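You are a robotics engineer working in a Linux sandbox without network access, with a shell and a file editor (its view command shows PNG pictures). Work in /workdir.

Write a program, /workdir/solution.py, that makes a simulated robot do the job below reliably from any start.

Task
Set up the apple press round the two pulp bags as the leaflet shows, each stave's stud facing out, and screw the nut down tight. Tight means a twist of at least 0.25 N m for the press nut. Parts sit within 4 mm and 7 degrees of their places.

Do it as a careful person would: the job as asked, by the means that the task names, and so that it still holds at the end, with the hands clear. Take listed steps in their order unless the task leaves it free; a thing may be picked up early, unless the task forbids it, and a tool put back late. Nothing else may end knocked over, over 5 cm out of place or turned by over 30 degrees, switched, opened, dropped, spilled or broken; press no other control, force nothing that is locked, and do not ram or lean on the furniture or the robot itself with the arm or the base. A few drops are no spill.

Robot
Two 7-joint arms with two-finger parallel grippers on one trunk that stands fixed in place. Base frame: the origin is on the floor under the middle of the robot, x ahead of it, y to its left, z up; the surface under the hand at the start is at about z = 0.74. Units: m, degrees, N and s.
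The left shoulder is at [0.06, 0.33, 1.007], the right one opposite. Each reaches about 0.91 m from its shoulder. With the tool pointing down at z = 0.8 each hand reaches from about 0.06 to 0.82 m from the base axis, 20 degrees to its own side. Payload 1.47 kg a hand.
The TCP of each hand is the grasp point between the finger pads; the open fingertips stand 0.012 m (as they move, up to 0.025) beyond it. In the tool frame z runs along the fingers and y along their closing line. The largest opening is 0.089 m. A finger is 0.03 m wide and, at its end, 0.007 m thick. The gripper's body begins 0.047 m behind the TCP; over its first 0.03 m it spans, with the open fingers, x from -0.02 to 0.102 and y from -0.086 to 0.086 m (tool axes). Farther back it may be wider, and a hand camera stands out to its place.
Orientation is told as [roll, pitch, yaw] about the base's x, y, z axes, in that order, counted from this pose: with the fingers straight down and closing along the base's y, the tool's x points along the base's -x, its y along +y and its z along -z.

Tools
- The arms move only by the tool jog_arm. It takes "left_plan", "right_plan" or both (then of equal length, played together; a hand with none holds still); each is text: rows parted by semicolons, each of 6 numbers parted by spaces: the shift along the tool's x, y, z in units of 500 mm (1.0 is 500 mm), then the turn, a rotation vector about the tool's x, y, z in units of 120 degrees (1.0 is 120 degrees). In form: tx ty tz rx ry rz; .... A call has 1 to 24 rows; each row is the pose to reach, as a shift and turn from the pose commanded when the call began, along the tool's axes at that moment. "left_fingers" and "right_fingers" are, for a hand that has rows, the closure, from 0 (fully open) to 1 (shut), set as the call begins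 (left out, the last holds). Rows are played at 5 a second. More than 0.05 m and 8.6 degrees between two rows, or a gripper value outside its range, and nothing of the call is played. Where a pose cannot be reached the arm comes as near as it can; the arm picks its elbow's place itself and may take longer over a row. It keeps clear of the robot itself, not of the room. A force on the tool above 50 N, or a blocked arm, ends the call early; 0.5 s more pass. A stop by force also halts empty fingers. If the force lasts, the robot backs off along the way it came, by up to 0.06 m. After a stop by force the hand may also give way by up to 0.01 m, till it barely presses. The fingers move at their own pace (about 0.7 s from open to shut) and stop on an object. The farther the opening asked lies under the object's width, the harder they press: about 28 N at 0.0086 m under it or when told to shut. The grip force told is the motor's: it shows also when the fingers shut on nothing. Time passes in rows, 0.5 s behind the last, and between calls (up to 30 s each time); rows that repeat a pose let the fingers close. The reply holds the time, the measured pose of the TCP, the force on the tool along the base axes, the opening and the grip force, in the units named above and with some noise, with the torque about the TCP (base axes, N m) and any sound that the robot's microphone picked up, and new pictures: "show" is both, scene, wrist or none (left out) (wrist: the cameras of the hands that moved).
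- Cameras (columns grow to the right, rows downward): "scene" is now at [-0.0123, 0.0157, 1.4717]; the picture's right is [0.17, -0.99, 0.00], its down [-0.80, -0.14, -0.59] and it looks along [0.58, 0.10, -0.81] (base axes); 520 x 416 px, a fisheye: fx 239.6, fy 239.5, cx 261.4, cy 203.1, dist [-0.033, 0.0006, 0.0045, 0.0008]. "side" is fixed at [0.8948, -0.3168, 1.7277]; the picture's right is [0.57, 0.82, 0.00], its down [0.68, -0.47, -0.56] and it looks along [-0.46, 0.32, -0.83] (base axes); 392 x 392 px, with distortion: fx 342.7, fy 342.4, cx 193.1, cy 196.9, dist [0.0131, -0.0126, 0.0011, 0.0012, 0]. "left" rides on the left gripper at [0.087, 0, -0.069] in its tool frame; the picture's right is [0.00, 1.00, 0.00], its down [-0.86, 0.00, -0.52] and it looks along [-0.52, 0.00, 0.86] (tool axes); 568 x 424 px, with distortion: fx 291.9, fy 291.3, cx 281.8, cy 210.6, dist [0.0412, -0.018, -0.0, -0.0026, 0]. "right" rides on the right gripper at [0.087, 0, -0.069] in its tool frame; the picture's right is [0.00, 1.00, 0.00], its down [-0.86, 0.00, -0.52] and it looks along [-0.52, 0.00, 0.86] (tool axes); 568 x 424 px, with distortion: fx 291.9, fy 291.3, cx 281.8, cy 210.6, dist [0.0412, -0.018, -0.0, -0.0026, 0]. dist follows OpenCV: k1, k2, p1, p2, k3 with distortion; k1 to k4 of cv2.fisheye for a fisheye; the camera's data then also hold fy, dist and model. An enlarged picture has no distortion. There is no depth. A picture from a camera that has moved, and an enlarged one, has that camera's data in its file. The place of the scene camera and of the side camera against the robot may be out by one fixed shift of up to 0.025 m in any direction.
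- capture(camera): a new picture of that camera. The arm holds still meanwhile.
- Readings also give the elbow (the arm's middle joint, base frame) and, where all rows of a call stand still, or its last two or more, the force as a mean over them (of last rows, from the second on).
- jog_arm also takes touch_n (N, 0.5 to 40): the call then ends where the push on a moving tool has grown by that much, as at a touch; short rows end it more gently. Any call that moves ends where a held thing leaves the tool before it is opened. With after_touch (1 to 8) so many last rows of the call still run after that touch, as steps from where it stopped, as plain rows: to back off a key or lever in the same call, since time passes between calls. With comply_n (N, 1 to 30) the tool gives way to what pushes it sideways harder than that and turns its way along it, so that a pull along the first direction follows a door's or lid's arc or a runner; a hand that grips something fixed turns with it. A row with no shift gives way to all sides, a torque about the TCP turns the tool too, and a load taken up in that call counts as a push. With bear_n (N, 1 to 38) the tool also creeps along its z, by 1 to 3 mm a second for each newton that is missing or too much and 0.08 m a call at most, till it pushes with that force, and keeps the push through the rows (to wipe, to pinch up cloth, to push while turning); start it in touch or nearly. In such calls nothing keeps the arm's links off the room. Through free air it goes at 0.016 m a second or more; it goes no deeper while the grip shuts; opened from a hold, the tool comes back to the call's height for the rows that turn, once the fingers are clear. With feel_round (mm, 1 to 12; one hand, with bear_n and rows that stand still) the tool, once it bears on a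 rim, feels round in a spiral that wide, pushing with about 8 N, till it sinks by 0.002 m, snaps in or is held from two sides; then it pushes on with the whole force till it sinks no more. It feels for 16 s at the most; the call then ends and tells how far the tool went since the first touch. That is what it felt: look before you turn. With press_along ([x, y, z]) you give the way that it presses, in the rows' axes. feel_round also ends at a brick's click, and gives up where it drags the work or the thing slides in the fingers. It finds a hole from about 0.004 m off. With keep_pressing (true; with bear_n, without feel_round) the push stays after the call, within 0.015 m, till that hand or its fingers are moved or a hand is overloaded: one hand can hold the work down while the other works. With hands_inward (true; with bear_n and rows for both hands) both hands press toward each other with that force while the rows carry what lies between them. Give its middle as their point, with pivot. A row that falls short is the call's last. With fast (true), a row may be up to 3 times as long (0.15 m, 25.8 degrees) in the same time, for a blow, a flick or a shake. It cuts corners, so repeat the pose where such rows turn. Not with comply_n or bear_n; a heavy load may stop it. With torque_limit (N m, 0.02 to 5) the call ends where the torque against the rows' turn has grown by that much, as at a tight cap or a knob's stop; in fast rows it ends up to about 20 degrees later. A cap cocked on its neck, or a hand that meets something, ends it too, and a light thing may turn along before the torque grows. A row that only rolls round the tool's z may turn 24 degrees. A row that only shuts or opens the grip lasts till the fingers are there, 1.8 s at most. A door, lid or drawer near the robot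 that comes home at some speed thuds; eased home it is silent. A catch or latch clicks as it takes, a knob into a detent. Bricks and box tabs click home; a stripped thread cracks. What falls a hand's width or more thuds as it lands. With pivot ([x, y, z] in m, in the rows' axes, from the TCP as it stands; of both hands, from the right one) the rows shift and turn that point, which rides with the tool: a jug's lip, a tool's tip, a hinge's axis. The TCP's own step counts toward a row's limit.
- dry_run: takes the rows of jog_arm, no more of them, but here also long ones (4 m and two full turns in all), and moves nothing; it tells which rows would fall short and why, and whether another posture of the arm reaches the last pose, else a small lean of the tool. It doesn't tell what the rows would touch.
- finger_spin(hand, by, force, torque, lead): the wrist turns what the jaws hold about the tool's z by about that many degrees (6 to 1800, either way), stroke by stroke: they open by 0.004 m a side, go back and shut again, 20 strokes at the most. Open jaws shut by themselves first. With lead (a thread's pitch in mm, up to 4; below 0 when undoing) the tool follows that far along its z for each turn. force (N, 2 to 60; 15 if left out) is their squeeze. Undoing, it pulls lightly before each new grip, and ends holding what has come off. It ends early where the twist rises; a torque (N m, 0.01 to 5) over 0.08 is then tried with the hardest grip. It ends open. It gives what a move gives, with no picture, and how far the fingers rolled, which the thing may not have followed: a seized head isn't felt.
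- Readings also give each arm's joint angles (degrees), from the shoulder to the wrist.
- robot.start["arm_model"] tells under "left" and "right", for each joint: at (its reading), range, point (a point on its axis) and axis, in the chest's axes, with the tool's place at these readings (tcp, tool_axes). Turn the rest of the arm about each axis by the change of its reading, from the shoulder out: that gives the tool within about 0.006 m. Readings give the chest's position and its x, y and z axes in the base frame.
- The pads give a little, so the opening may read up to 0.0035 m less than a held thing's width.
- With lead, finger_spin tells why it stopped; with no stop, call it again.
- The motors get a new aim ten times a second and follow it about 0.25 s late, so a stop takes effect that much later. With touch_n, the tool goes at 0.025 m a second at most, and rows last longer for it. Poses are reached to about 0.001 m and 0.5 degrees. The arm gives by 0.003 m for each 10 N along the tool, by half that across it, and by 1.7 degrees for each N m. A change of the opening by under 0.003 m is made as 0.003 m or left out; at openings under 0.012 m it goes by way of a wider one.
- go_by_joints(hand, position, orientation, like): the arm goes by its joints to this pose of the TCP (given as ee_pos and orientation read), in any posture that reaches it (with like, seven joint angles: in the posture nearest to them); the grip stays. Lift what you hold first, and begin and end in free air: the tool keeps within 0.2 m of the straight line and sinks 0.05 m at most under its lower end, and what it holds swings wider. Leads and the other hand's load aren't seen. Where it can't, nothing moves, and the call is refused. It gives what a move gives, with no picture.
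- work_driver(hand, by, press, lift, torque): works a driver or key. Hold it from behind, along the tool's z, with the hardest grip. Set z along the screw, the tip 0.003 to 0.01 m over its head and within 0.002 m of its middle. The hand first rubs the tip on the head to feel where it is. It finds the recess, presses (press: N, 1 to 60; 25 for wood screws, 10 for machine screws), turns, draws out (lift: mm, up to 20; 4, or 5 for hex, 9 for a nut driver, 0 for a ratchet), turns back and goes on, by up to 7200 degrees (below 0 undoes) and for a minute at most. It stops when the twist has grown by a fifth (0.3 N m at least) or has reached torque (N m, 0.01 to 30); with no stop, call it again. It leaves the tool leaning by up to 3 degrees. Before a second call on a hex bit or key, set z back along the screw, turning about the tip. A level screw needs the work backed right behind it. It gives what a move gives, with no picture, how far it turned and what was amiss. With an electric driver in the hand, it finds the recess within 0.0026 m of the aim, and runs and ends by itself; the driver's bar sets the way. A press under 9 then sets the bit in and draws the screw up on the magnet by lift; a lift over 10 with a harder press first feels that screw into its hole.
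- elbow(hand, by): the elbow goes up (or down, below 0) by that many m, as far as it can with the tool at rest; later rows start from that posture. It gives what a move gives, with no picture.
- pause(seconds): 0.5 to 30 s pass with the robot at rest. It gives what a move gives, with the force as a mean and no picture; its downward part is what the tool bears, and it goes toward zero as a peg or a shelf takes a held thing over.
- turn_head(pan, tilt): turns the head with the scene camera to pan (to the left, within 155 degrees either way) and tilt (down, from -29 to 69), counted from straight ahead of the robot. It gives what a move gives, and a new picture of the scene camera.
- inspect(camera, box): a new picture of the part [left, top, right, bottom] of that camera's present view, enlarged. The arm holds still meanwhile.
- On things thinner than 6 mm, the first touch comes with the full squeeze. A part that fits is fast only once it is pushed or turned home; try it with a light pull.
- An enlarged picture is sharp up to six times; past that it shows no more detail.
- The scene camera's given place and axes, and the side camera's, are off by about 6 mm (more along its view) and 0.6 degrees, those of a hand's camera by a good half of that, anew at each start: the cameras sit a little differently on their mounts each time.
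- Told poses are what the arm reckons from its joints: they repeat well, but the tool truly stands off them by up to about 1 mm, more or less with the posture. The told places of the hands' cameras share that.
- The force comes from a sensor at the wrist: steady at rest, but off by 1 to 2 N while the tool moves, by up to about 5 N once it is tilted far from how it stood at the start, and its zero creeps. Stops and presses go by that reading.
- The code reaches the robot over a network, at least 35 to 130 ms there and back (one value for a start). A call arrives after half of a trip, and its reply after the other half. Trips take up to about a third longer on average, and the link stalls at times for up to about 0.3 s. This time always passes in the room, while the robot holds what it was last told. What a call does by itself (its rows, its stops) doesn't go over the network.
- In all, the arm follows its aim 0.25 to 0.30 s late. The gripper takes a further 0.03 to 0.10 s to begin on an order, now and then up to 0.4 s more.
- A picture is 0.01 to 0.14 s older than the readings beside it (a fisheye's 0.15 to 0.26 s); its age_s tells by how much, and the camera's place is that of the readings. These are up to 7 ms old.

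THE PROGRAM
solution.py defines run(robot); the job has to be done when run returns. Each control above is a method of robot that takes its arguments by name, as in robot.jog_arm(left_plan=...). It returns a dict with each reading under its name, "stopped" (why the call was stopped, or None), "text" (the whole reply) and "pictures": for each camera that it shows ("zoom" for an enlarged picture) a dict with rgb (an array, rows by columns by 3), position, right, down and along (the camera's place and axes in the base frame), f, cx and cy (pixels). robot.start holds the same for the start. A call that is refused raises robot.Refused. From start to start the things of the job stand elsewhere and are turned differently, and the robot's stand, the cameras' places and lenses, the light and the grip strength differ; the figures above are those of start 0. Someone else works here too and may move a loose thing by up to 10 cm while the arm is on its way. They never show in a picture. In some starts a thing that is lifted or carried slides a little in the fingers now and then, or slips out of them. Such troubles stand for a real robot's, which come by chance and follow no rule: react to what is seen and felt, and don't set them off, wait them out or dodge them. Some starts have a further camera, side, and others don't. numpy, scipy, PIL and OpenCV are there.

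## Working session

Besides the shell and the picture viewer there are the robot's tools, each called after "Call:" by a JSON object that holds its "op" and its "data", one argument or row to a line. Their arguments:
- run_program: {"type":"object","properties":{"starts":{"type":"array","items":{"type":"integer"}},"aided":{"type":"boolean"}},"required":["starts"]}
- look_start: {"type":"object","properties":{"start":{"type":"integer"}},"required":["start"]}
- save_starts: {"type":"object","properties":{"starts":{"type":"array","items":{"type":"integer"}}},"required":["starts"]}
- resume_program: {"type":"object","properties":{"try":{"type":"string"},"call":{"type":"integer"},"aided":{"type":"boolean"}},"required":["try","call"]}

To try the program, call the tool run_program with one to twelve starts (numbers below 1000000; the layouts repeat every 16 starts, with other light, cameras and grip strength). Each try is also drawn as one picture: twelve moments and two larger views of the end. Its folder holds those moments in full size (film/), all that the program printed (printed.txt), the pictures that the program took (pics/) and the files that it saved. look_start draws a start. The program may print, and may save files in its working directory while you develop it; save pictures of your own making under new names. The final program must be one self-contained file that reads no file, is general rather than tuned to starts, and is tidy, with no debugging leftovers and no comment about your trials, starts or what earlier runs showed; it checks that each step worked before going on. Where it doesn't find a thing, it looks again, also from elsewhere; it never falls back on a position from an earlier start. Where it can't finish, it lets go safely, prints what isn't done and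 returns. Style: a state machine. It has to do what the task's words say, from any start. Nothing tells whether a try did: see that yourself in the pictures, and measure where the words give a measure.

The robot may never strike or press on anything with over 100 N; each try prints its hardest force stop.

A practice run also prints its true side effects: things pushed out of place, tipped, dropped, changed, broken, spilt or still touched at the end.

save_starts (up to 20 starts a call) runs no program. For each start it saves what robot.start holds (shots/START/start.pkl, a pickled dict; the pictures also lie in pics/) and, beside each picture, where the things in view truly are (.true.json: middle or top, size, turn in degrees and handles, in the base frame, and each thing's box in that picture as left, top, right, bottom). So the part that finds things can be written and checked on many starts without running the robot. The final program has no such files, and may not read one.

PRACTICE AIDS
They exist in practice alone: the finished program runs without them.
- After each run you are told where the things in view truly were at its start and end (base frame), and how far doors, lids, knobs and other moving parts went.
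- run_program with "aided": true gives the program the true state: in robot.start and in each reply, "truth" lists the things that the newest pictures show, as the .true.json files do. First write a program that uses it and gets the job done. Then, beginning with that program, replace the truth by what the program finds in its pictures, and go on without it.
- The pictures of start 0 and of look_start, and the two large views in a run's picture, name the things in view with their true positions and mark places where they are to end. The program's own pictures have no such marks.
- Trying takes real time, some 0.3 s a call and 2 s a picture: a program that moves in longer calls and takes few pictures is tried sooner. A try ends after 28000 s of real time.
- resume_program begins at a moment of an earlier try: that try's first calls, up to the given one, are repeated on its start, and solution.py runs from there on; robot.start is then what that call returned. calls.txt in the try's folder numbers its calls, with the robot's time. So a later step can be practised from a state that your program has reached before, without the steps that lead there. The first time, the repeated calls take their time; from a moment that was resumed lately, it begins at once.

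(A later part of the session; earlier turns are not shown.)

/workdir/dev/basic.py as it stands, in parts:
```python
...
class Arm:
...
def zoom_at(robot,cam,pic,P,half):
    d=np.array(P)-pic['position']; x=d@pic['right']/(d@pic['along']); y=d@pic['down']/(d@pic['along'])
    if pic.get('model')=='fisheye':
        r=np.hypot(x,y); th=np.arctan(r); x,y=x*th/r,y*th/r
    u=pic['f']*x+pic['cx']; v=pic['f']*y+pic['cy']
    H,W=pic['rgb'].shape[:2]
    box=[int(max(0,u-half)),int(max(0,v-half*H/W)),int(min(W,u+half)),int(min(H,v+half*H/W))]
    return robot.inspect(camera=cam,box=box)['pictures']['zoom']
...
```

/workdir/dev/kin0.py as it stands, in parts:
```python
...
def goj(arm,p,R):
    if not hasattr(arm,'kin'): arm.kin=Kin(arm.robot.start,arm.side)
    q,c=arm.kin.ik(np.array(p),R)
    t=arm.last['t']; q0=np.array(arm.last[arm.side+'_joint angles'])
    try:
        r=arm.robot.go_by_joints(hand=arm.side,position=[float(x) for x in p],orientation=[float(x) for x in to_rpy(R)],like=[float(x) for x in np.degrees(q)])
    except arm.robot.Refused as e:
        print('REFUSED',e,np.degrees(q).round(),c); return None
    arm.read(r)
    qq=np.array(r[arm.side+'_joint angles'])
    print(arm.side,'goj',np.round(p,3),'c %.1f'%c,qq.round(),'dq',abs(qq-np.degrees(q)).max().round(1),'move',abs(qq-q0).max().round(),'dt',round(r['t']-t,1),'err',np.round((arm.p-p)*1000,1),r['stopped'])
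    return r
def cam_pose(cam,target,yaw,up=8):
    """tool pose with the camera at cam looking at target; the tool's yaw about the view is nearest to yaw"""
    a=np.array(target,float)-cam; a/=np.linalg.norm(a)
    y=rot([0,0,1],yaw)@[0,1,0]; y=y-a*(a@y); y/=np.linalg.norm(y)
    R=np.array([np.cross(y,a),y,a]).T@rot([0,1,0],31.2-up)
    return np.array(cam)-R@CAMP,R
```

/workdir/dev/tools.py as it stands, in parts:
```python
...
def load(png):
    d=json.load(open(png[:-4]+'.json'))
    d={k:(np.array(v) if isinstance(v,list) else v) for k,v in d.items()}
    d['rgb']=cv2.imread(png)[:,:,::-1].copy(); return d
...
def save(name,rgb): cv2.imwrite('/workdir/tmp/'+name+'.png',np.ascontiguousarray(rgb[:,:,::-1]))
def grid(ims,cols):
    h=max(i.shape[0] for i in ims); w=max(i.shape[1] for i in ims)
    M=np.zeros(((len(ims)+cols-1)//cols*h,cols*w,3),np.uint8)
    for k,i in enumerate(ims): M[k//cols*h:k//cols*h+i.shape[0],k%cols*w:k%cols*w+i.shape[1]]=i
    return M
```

View /workdir/tmp/a.png

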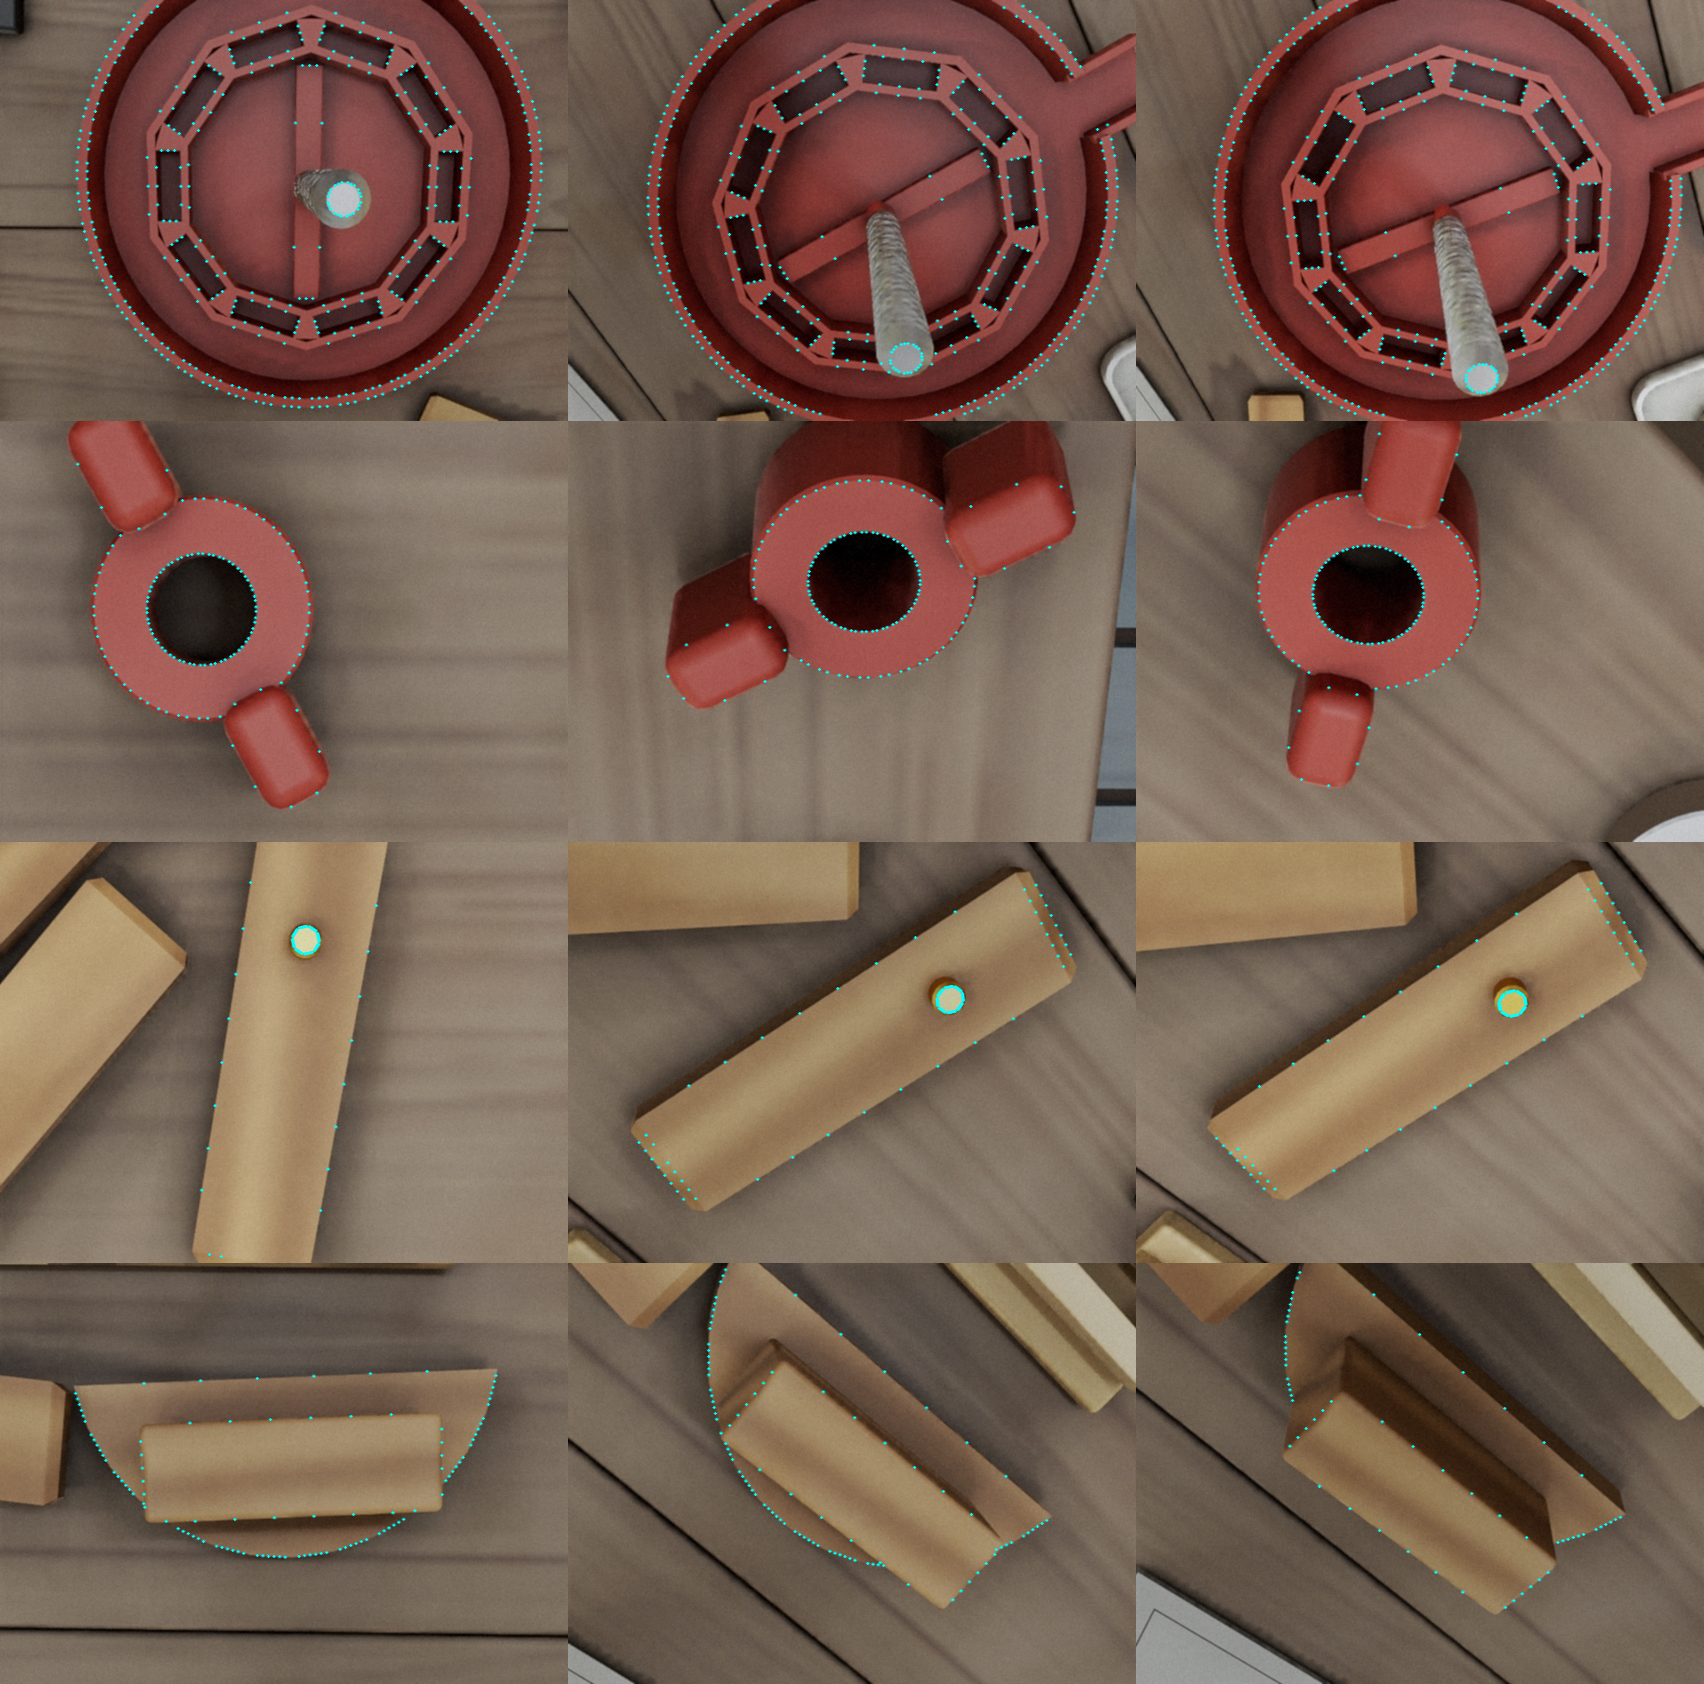

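```bash
cd /workdir; cat dev/basic.py dev/kin0.py | sed "s/^    print(arm.side,'goj'/    if r['stopped'] or abs(qq-np.degrees(q)).max()>5: print(arm.side,'goj'/" > solution.py; cat >> solution.py <<'E'
def run(robot):
    R=Arm(robot,'right'); L=Arm(robot,'left')
    rec=[]
    def shot(arm,tag,P=None,half=0):
        r=robot.capture(camera=arm.side); pic=r['pictures'][arm.side]
        if P is not None: pic=zoom_at(robot,arm.side,pic,P,half)
        rec.append(dict(side=arm.side,tag=tag,pic=pic,r={k:v for k,v in r.items() if k!='pictures'})); return pic
    home=lambda sg: cam_pose([0.36,sg*0.58,1.18],[0.43,sg*0.47,0.74],180)
    for arm,sg in ((R,-1),(L,1)): goj(arm,*home(sg))
    pts=[]
    for arm,sg in ((R,-1),(L,1)):
        shot(arm,'survey')
        for cam,tg in (([0.65,0.42,1.16],[0.50,0.38,0.74]),([0.64,0.14,1.18],[0.50,0.16,0.74]),([0.30,0.10,1.18],[0.40,0.13,0.74]),([0.34,0.34,1.18],[0.43,0.34,0.74])):
            goj(arm,*cam_pose(np.array(cam)*[1,sg,1],np.array(tg)*[1,sg,1],180))
            pic=shot(arm,'survey')
            if cam[1]<0.2:
                c=pic['rgb'].astype(float); m=(c[...,0]>1.7*c[...,1]+10)&(c[...,1]<1.3*c[...,2]+5)
                v,u=np.nonzero(m); d=np.outer((u-pic['cx'])/pic['f'],pic['right'])+np.outer((v-pic['cy'])/pic['f'],pic['down'])+pic['along']
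                pts.append(pic['position']+d*((0.79-pic['position'][2])/d[:,2:]))
        goj(arm,*home(sg))
    C=np.median(np.vstack(pts),0); print(C)
    for arm,sg in ((R,-1),(L,1)):
        for yaw,off in ((180,(-0.03,0.10,0.33)),(180-sg*110,(0.02,0.06,0.36)),(180+sg*40,(-0.16,-0.04,0.31))):
            cam=C+np.array(off)*[1,sg,1]
            goj(arm,*cam_pose(cam,C,yaw,up=12)); shot(arm,'press',C,120)
        goj(arm,*home(sg))
    pickle.dump(rec,open('rec.pkl','wb'))
E
```

```text
(no output)
```

Call:
{"op": "run_program", "data": {
  "starts": [16,17,18,19]
}}

```text
start 16: the program ran to its end; ended at 62 s after 42 calls; force stops 0; side effects: none; picture: runs/006_start16/film.png
truly, at the start (base frame, m): pulp bag middle [0.353, 0.3, 0.784], turned 92.0 degrees; half plate middle [0.303, 0.459, 0.761], turned -116.0 degrees; pulp bag middle [0.356, 0.218, 0.784], turned -88.0 degrees; half plate middle [0.607, -0.177, 0.761], turned 3.0 degrees; stave middle [0.501, 0.514, 0.746], turned 130.0 degrees; stave middle [0.471, 0.278, 0.746], turned -21.0 degrees; stave middle [0.389, 0.399, 0.746], turned 171.0 degrees; stave middle [0.333, 0.376, 0.75], turned -13.0 degrees; stave middle [0.629, 0.167, 0.746], turned 159.0 degrees; stave middle [0.596, -0.288, 0.746], turned 174.0 degrees; stave middle [0.437, -0.445, 0.746], turned 49.0 degrees; stave middle [0.382, -0.443, 0.746], turned 45.0 degrees; stave middle [0.441, -0.192, 0.759], turned 76.0 degrees; stave middle [0.426, -0.374, 0.748], turned 80.0 degrees; press hoop middle [0.397, -0.186, 0.748], turned 85.0 degrees; bridge block middle [0.269, 0.107, 0.752], turned -85.0 degrees
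truly, at the end (base frame, m): pulp bag middle [0.353, 0.3, 0.784], turned 92.0 degrees; half plate middle [0.303, 0.459, 0.761], turned -116.0 degrees; pulp bag middle [0.356, 0.218, 0.784], turned -88.0 degrees; half plate middle [0.607, -0.177, 0.761], turned 3.0 degrees; stave middle [0.501, 0.514, 0.746], turned 130.0 degrees; stave middle [0.471, 0.278, 0.746], turned -21.0 degrees; stave middle [0.389, 0.399, 0.746], turned 171.0 degrees; stave middle [0.333, 0.376, 0.75], turned -13.0 degrees; stave middle [0.629, 0.167, 0.746], turned 159.0 degrees; stave middle [0.596, -0.288, 0.746], turned 174.0 degrees; stave middle [0.437, -0.445, 0.746], turned 49.0 degrees; stave middle [0.382, -0.443, 0.746], turned 45.0 degrees; stave middle [0.441, -0.192, 0.759], turned 76.0 degrees; stave middle [0.426, -0.374, 0.748], turned 80.0 degrees; press hoop middle [0.397, -0.186, 0.748], turned 85.0 degrees; bridge block middle [0.269, 0.107, 0.752], turned -85.0 degrees
left goj [0.56  0.144 1.103] c 0.0 [16.  8.  7. 86. -5. 82. 22.] dq 5.2 move 32.0 dt 2.3 err [0.6 2.  0.4] None
[0.48695592 0.05120163 0.79      ]
left goj [ 0.329 -0.013  0.992] c 0.6 [ 57.  -5.  16. 126. -47.  73. 133.] dq 7.8 move 241.0 dt 5.7 err [ 0.2 -0.6 -0.1] None

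start 17: the program ran to its end; ended at 65 s after 42 calls; force stops 0; side effects: none; picture: runs/006_start17/film.png
truly, at the start (base frame, m): pulp bag middle [0.412, 0.179, 0.784], turned 91.0 degrees; half plate middle [0.463, 0.322, 0.761], turned 53.0 degrees; pulp bag middle [0.413, 0.097, 0.784], turned -89.0 degrees; half plate middle [0.343, -0.463, 0.761], turned 67.0 degrees; stave middle [0.651, 0.045, 0.746], turned 136.0 degrees; stave middle [0.321, 0.063, 0.752], turned -47.0 degrees; stave middle [0.671, 0.148, 0.746], turned -69.0 degrees; stave middle [0.402, 0.034, 0.746], turned 88.0 degrees; stave middle [0.631, 0.307, 0.748], turned 39.0 degrees; stave middle [0.457, -0.481, 0.746], turned 123.0 degrees; stave middle [0.68, -0.289, 0.746], turned -162.0 degrees; stave middle [0.657, -0.462, 0.746], turned -155.0 degrees; stave middle [0.674, -0.382, 0.796], turned 135.0 degrees; stave middle [0.599, -0.524, 0.746], turned 99.0 degrees; press hoop middle [0.435, -0.335, 0.748], turned 0.0 degrees; bridge block middle [0.325, -0.027, 0.752], turned 95.0 degrees
truly, at the end (base frame, m): pulp bag middle [0.412, 0.179, 0.784], turned 91.0 degrees; half plate middle [0.463, 0.322, 0.761], turned 53.0 degrees; pulp bag middle [0.413, 0.097, 0.784], turned -89.0 degrees; half plate middle [0.343, -0.463, 0.761], turned 67.0 degrees; stave middle [0.651, 0.045, 0.746], turned 136.0 degrees; stave middle [0.321, 0.063, 0.752], turned -47.0 degrees; stave middle [0.671, 0.148, 0.746], turned -69.0 degrees; stave middle [0.402, 0.034, 0.746], turned 88.0 degrees; stave middle [0.631, 0.307, 0.748], turned 39.0 degrees; stave middle [0.457, -0.481, 0.746], turned 123.0 degrees; stave middle [0.68, -0.289, 0.746], turned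 -162.0 degrees; stave middle [0.657, -0.462, 0.746], turned -155.0 degrees; stave middle [0.674, -0.382, 0.796], turned 135.0 degrees; stave middle [0.599, -0.524, 0.746], turned 99.0 degrees; press hoop middle [0.435, -0.335, 0.748], turned 0.0 degrees; bridge block middle [0.325, -0.027, 0.752], turned 95.0 degrees
[ 0.53280902 -0.09974219  0.79      ]
right goj [ 0.374 -0.036  0.992] c 0.6 [ 49. -11.  14. 134. -50.  65. 128.] dq 5.4 move 239.0 dt 5.7 err [-0.5  0.1 -0.4] None

start 18: the program ran to its end; ended at 60 s after 42 calls; force stops 0; side effects: none; picture: runs/006_start18/film.png
truly, at the start (base frame, m): pulp bag middle [0.37, 0.276, 0.784], turned 90.0 degrees; half plate middle [0.441, 0.439, 0.761], turned 47.0 degrees; pulp bag middle [0.37, 0.194, 0.784], turned -90.0 degrees; half plate middle [0.359, -0.445, 0.761], turned -83.0 degrees; stave middle [0.453, 0.162, 0.746], turned -1.0 degrees; stave middle [0.609, 0.145, 0.751], turned -119.0 degrees; stave middle [0.581, 0.253, 0.746], turned -1.0 degrees; stave middle [0.521, 0.489, 0.746], turned 83.0 degrees; stave middle [0.484, 0.297, 0.746], turned -13.0 degrees; stave middle [0.404, -0.399, 0.748], turned 99.0 degrees; stave middle [0.368, -0.517, 0.746], turned 44.0 degrees; stave middle [0.327, -0.331, 0.746], turned -107.0 degrees; stave middle [0.619, -0.088, 0.746], turned -146.0 degrees; stave middle [0.62, -0.196, 0.746], turned -8.0 degrees; press hoop middle [0.369, -0.228, 0.748], turned 3.0 degrees; bridge block middle [0.311, 0.056, 0.752], turned -78.0 degrees
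truly, at the end (base frame, m): pulp bag middle [0.37, 0.276, 0.784], turned 90.0 degrees; half plate middle [0.441, 0.439, 0.761], turned 47.0 degrees; pulp bag middle [0.37, 0.194, 0.784], turned -90.0 degrees; half plate middle [0.359, -0.445, 0.761], turned -83.0 degrees; stave middle [0.453, 0.162, 0.746], turned -1.0 degrees; stave middle [0.609, 0.145, 0.751], turned -119.0 degrees; stave middle [0.581, 0.253, 0.746], turned -1.0 degrees; stave middle [0.521, 0.489, 0.746], turned 83.0 degrees; stave middle [0.484, 0.297, 0.746], turned -13.0 degrees; stave middle [0.404, -0.399, 0.748], turned 99.0 degrees; stave middle [0.368, -0.517, 0.746], turned 44.0 degrees; stave middle [0.327, -0.331, 0.746], turned -107.0 degrees; stave middle [0.619, -0.088, 0.746], turned -146.0 degrees; stave middle [0.62, -0.196, 0.746], turned -8.0 degrees; press hoop middle [0.369, -0.228, 0.748], turned 3.0 degrees; bridge block middle [0.311, 0.056, 0.752], turned -78.0 degrees
[0.48215159 0.00159265 0.79      ]
left goj [ 0.324 -0.062  0.992] c 0.6 [ 57.   4.  19. 116. -48.  77. 134.] dq 13.5 move 238.0 dt 5.6 err [-0.3  0.   0.1] None

start 19: the program ran to its end; ended at 60 s after 42 calls; force stops 0; side effects: none; picture: runs/006_start19/film.png
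truly, at the start (base frame, m): pulp bag middle [0.35, 0.174, 0.784], turned 77.0 degrees; half plate middle [0.558, 0.367, 0.761], turned 157.0 degrees; pulp bag middle [0.332, 0.094, 0.784], turned -103.0 degrees; half plate middle [0.445, -0.603, 0.761], turned -49.0 degrees; stave middle [0.496, 0.115, 0.748], turned 144.0 degrees; stave middle [0.597, 0.097, 0.748], turned 160.0 degrees; stave middle [0.465, 0.393, 0.746], turned 156.0 degrees; stave middle [0.643, 0.106, 0.747], turned -29.0 degrees; stave middle [0.458, 0.208, 0.748], turned 78.0 degrees; stave middle [0.568, -0.501, 0.746], turned -63.0 degrees; stave middle [0.23, -0.284, 0.742], turned -70.0 degrees; stave middle [0.448, -0.442, 0.746], turned 176.0 degrees; stave middle [0.346, -0.566, 0.746], turned -4.0 degrees; stave middle [0.599, -0.39, 0.746], turned 176.0 degrees; press hoop middle [0.361, -0.334, 0.748], turned 8.0 degrees; bridge block middle [0.261, -0.025, 0.752], turned -90.0 degrees
truly, at the end (base frame, m): pulp bag middle [0.35, 0.174, 0.784], turned 77.0 degrees; half plate middle [0.558, 0.367, 0.761], turned 157.0 degrees; pulp bag middle [0.332, 0.094, 0.784], turned -103.0 degrees; half plate middle [0.445, -0.603, 0.761], turned -49.0 degrees; stave middle [0.496, 0.115, 0.748], turned 144.0 degrees; stave middle [0.597, 0.097, 0.748], turned 160.0 degrees; stave middle [0.465, 0.393, 0.746], turned 156.0 degrees; stave middle [0.643, 0.106, 0.747], turned -29.0 degrees; stave middle [0.458, 0.208, 0.748], turned 78.0 degrees; stave middle [0.568, -0.501, 0.746], turned -63.0 degrees; stave middle [0.23, -0.284, 0.742], turned -70.0 degrees; stave middle [0.448, -0.442, 0.746], turned 176.0 degrees; stave middle [0.346, -0.566, 0.746], turned -4.0 degrees; stave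 middle [0.599, -0.39, 0.746], turned 176.0 degrees; press hoop middle [0.361, -0.334, 0.748], turned 8.0 degrees; bridge block middle [0.261, -0.025, 0.752], turned -90.0 degrees
[ 0.48802621 -0.09603597  0.79      ]
```

```bash
cd /workdir; ls runs; ls runs/*start17; python3 - <<'E'
import sys; sys.path.insert(0,'dev')
from tools import *
rec=pickle.load(open(glob.glob('runs/*start17/rec.pkl')[0],'rb'))
save('a',cv2.resize(grid([r['pic']['rgb'] for r in rec],4),None,fx=.75,fy=.75,interpolation=cv2.INTER_AREA))
E
```

```text
002_start0
003_start0
004_start0
005_start0
006_start16
006_start17
006_start18
006_start19
calls.txt
film
film.png
pics
printed.txt
rec.pkl
solution.py
```

View /workdir/tmp/a.png

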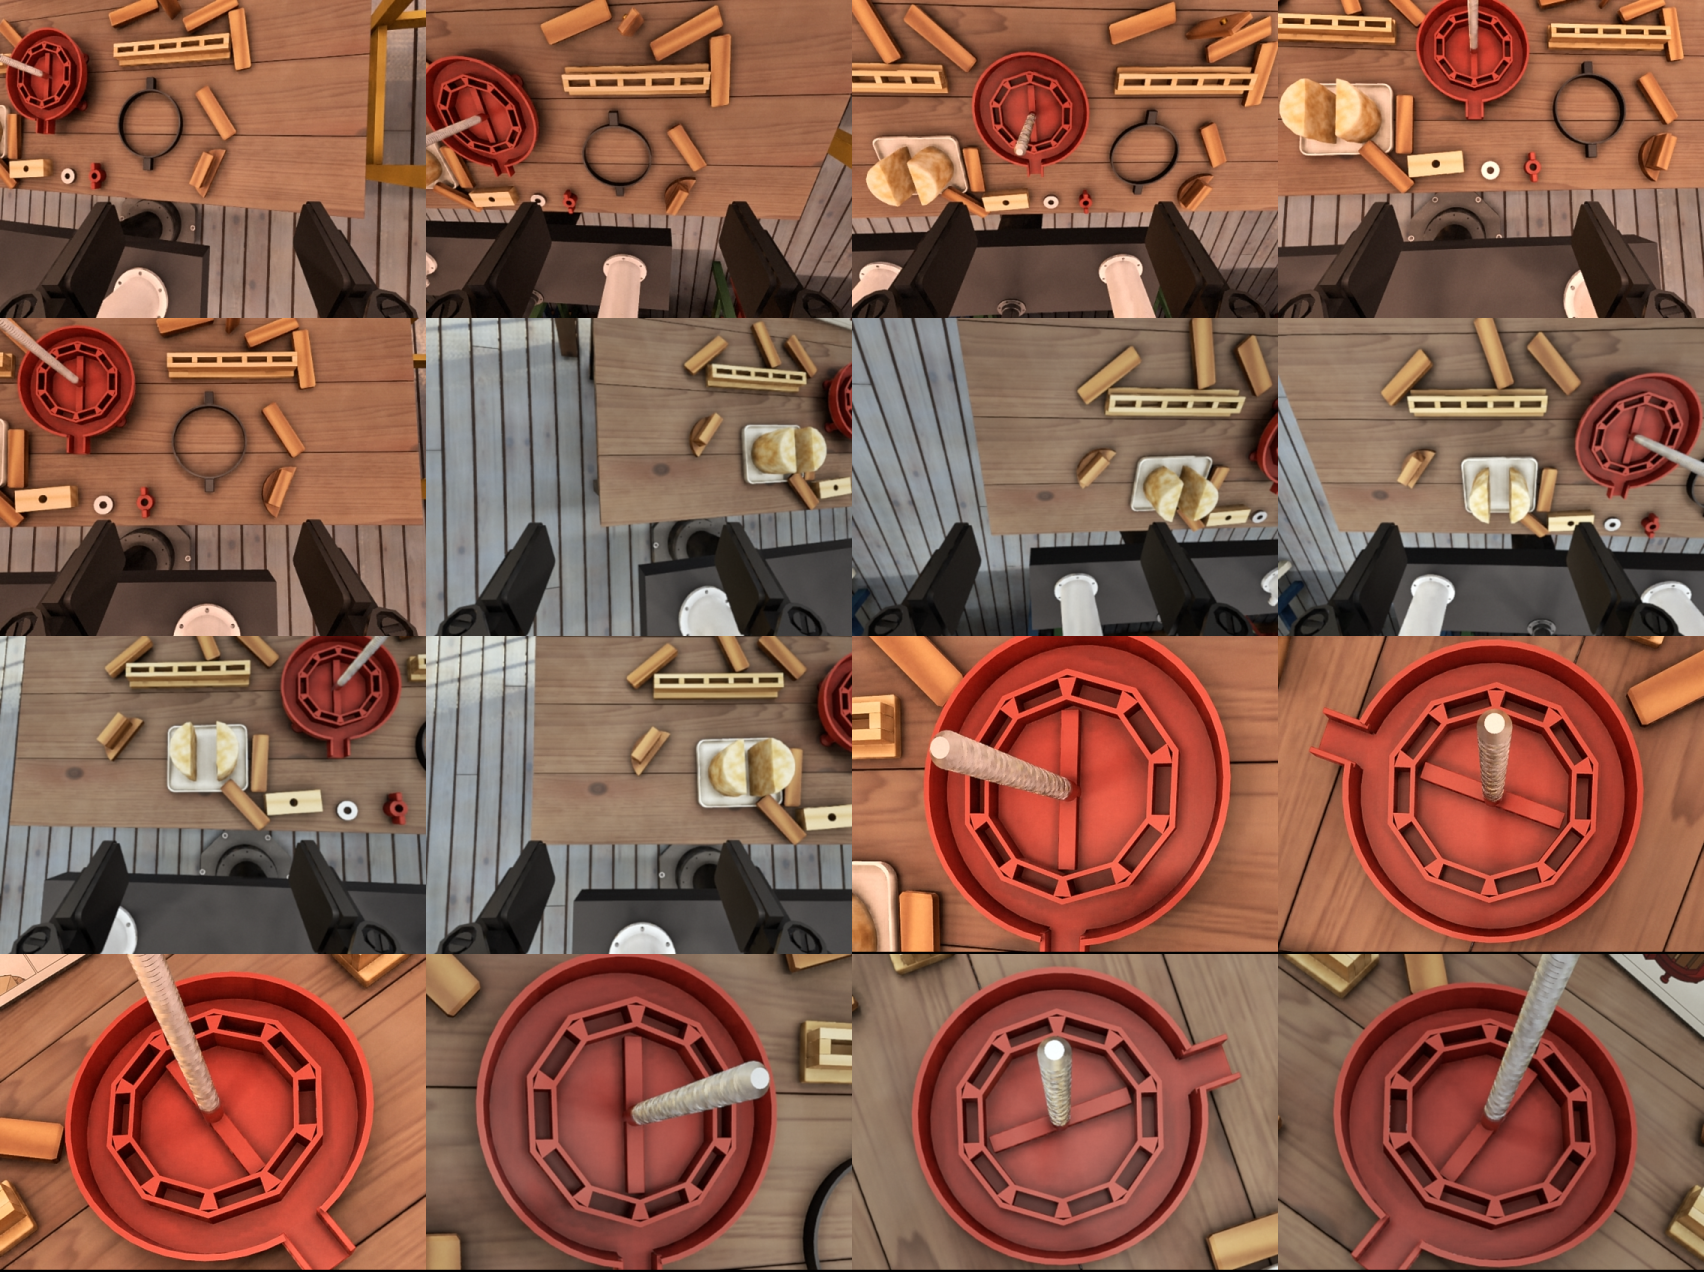

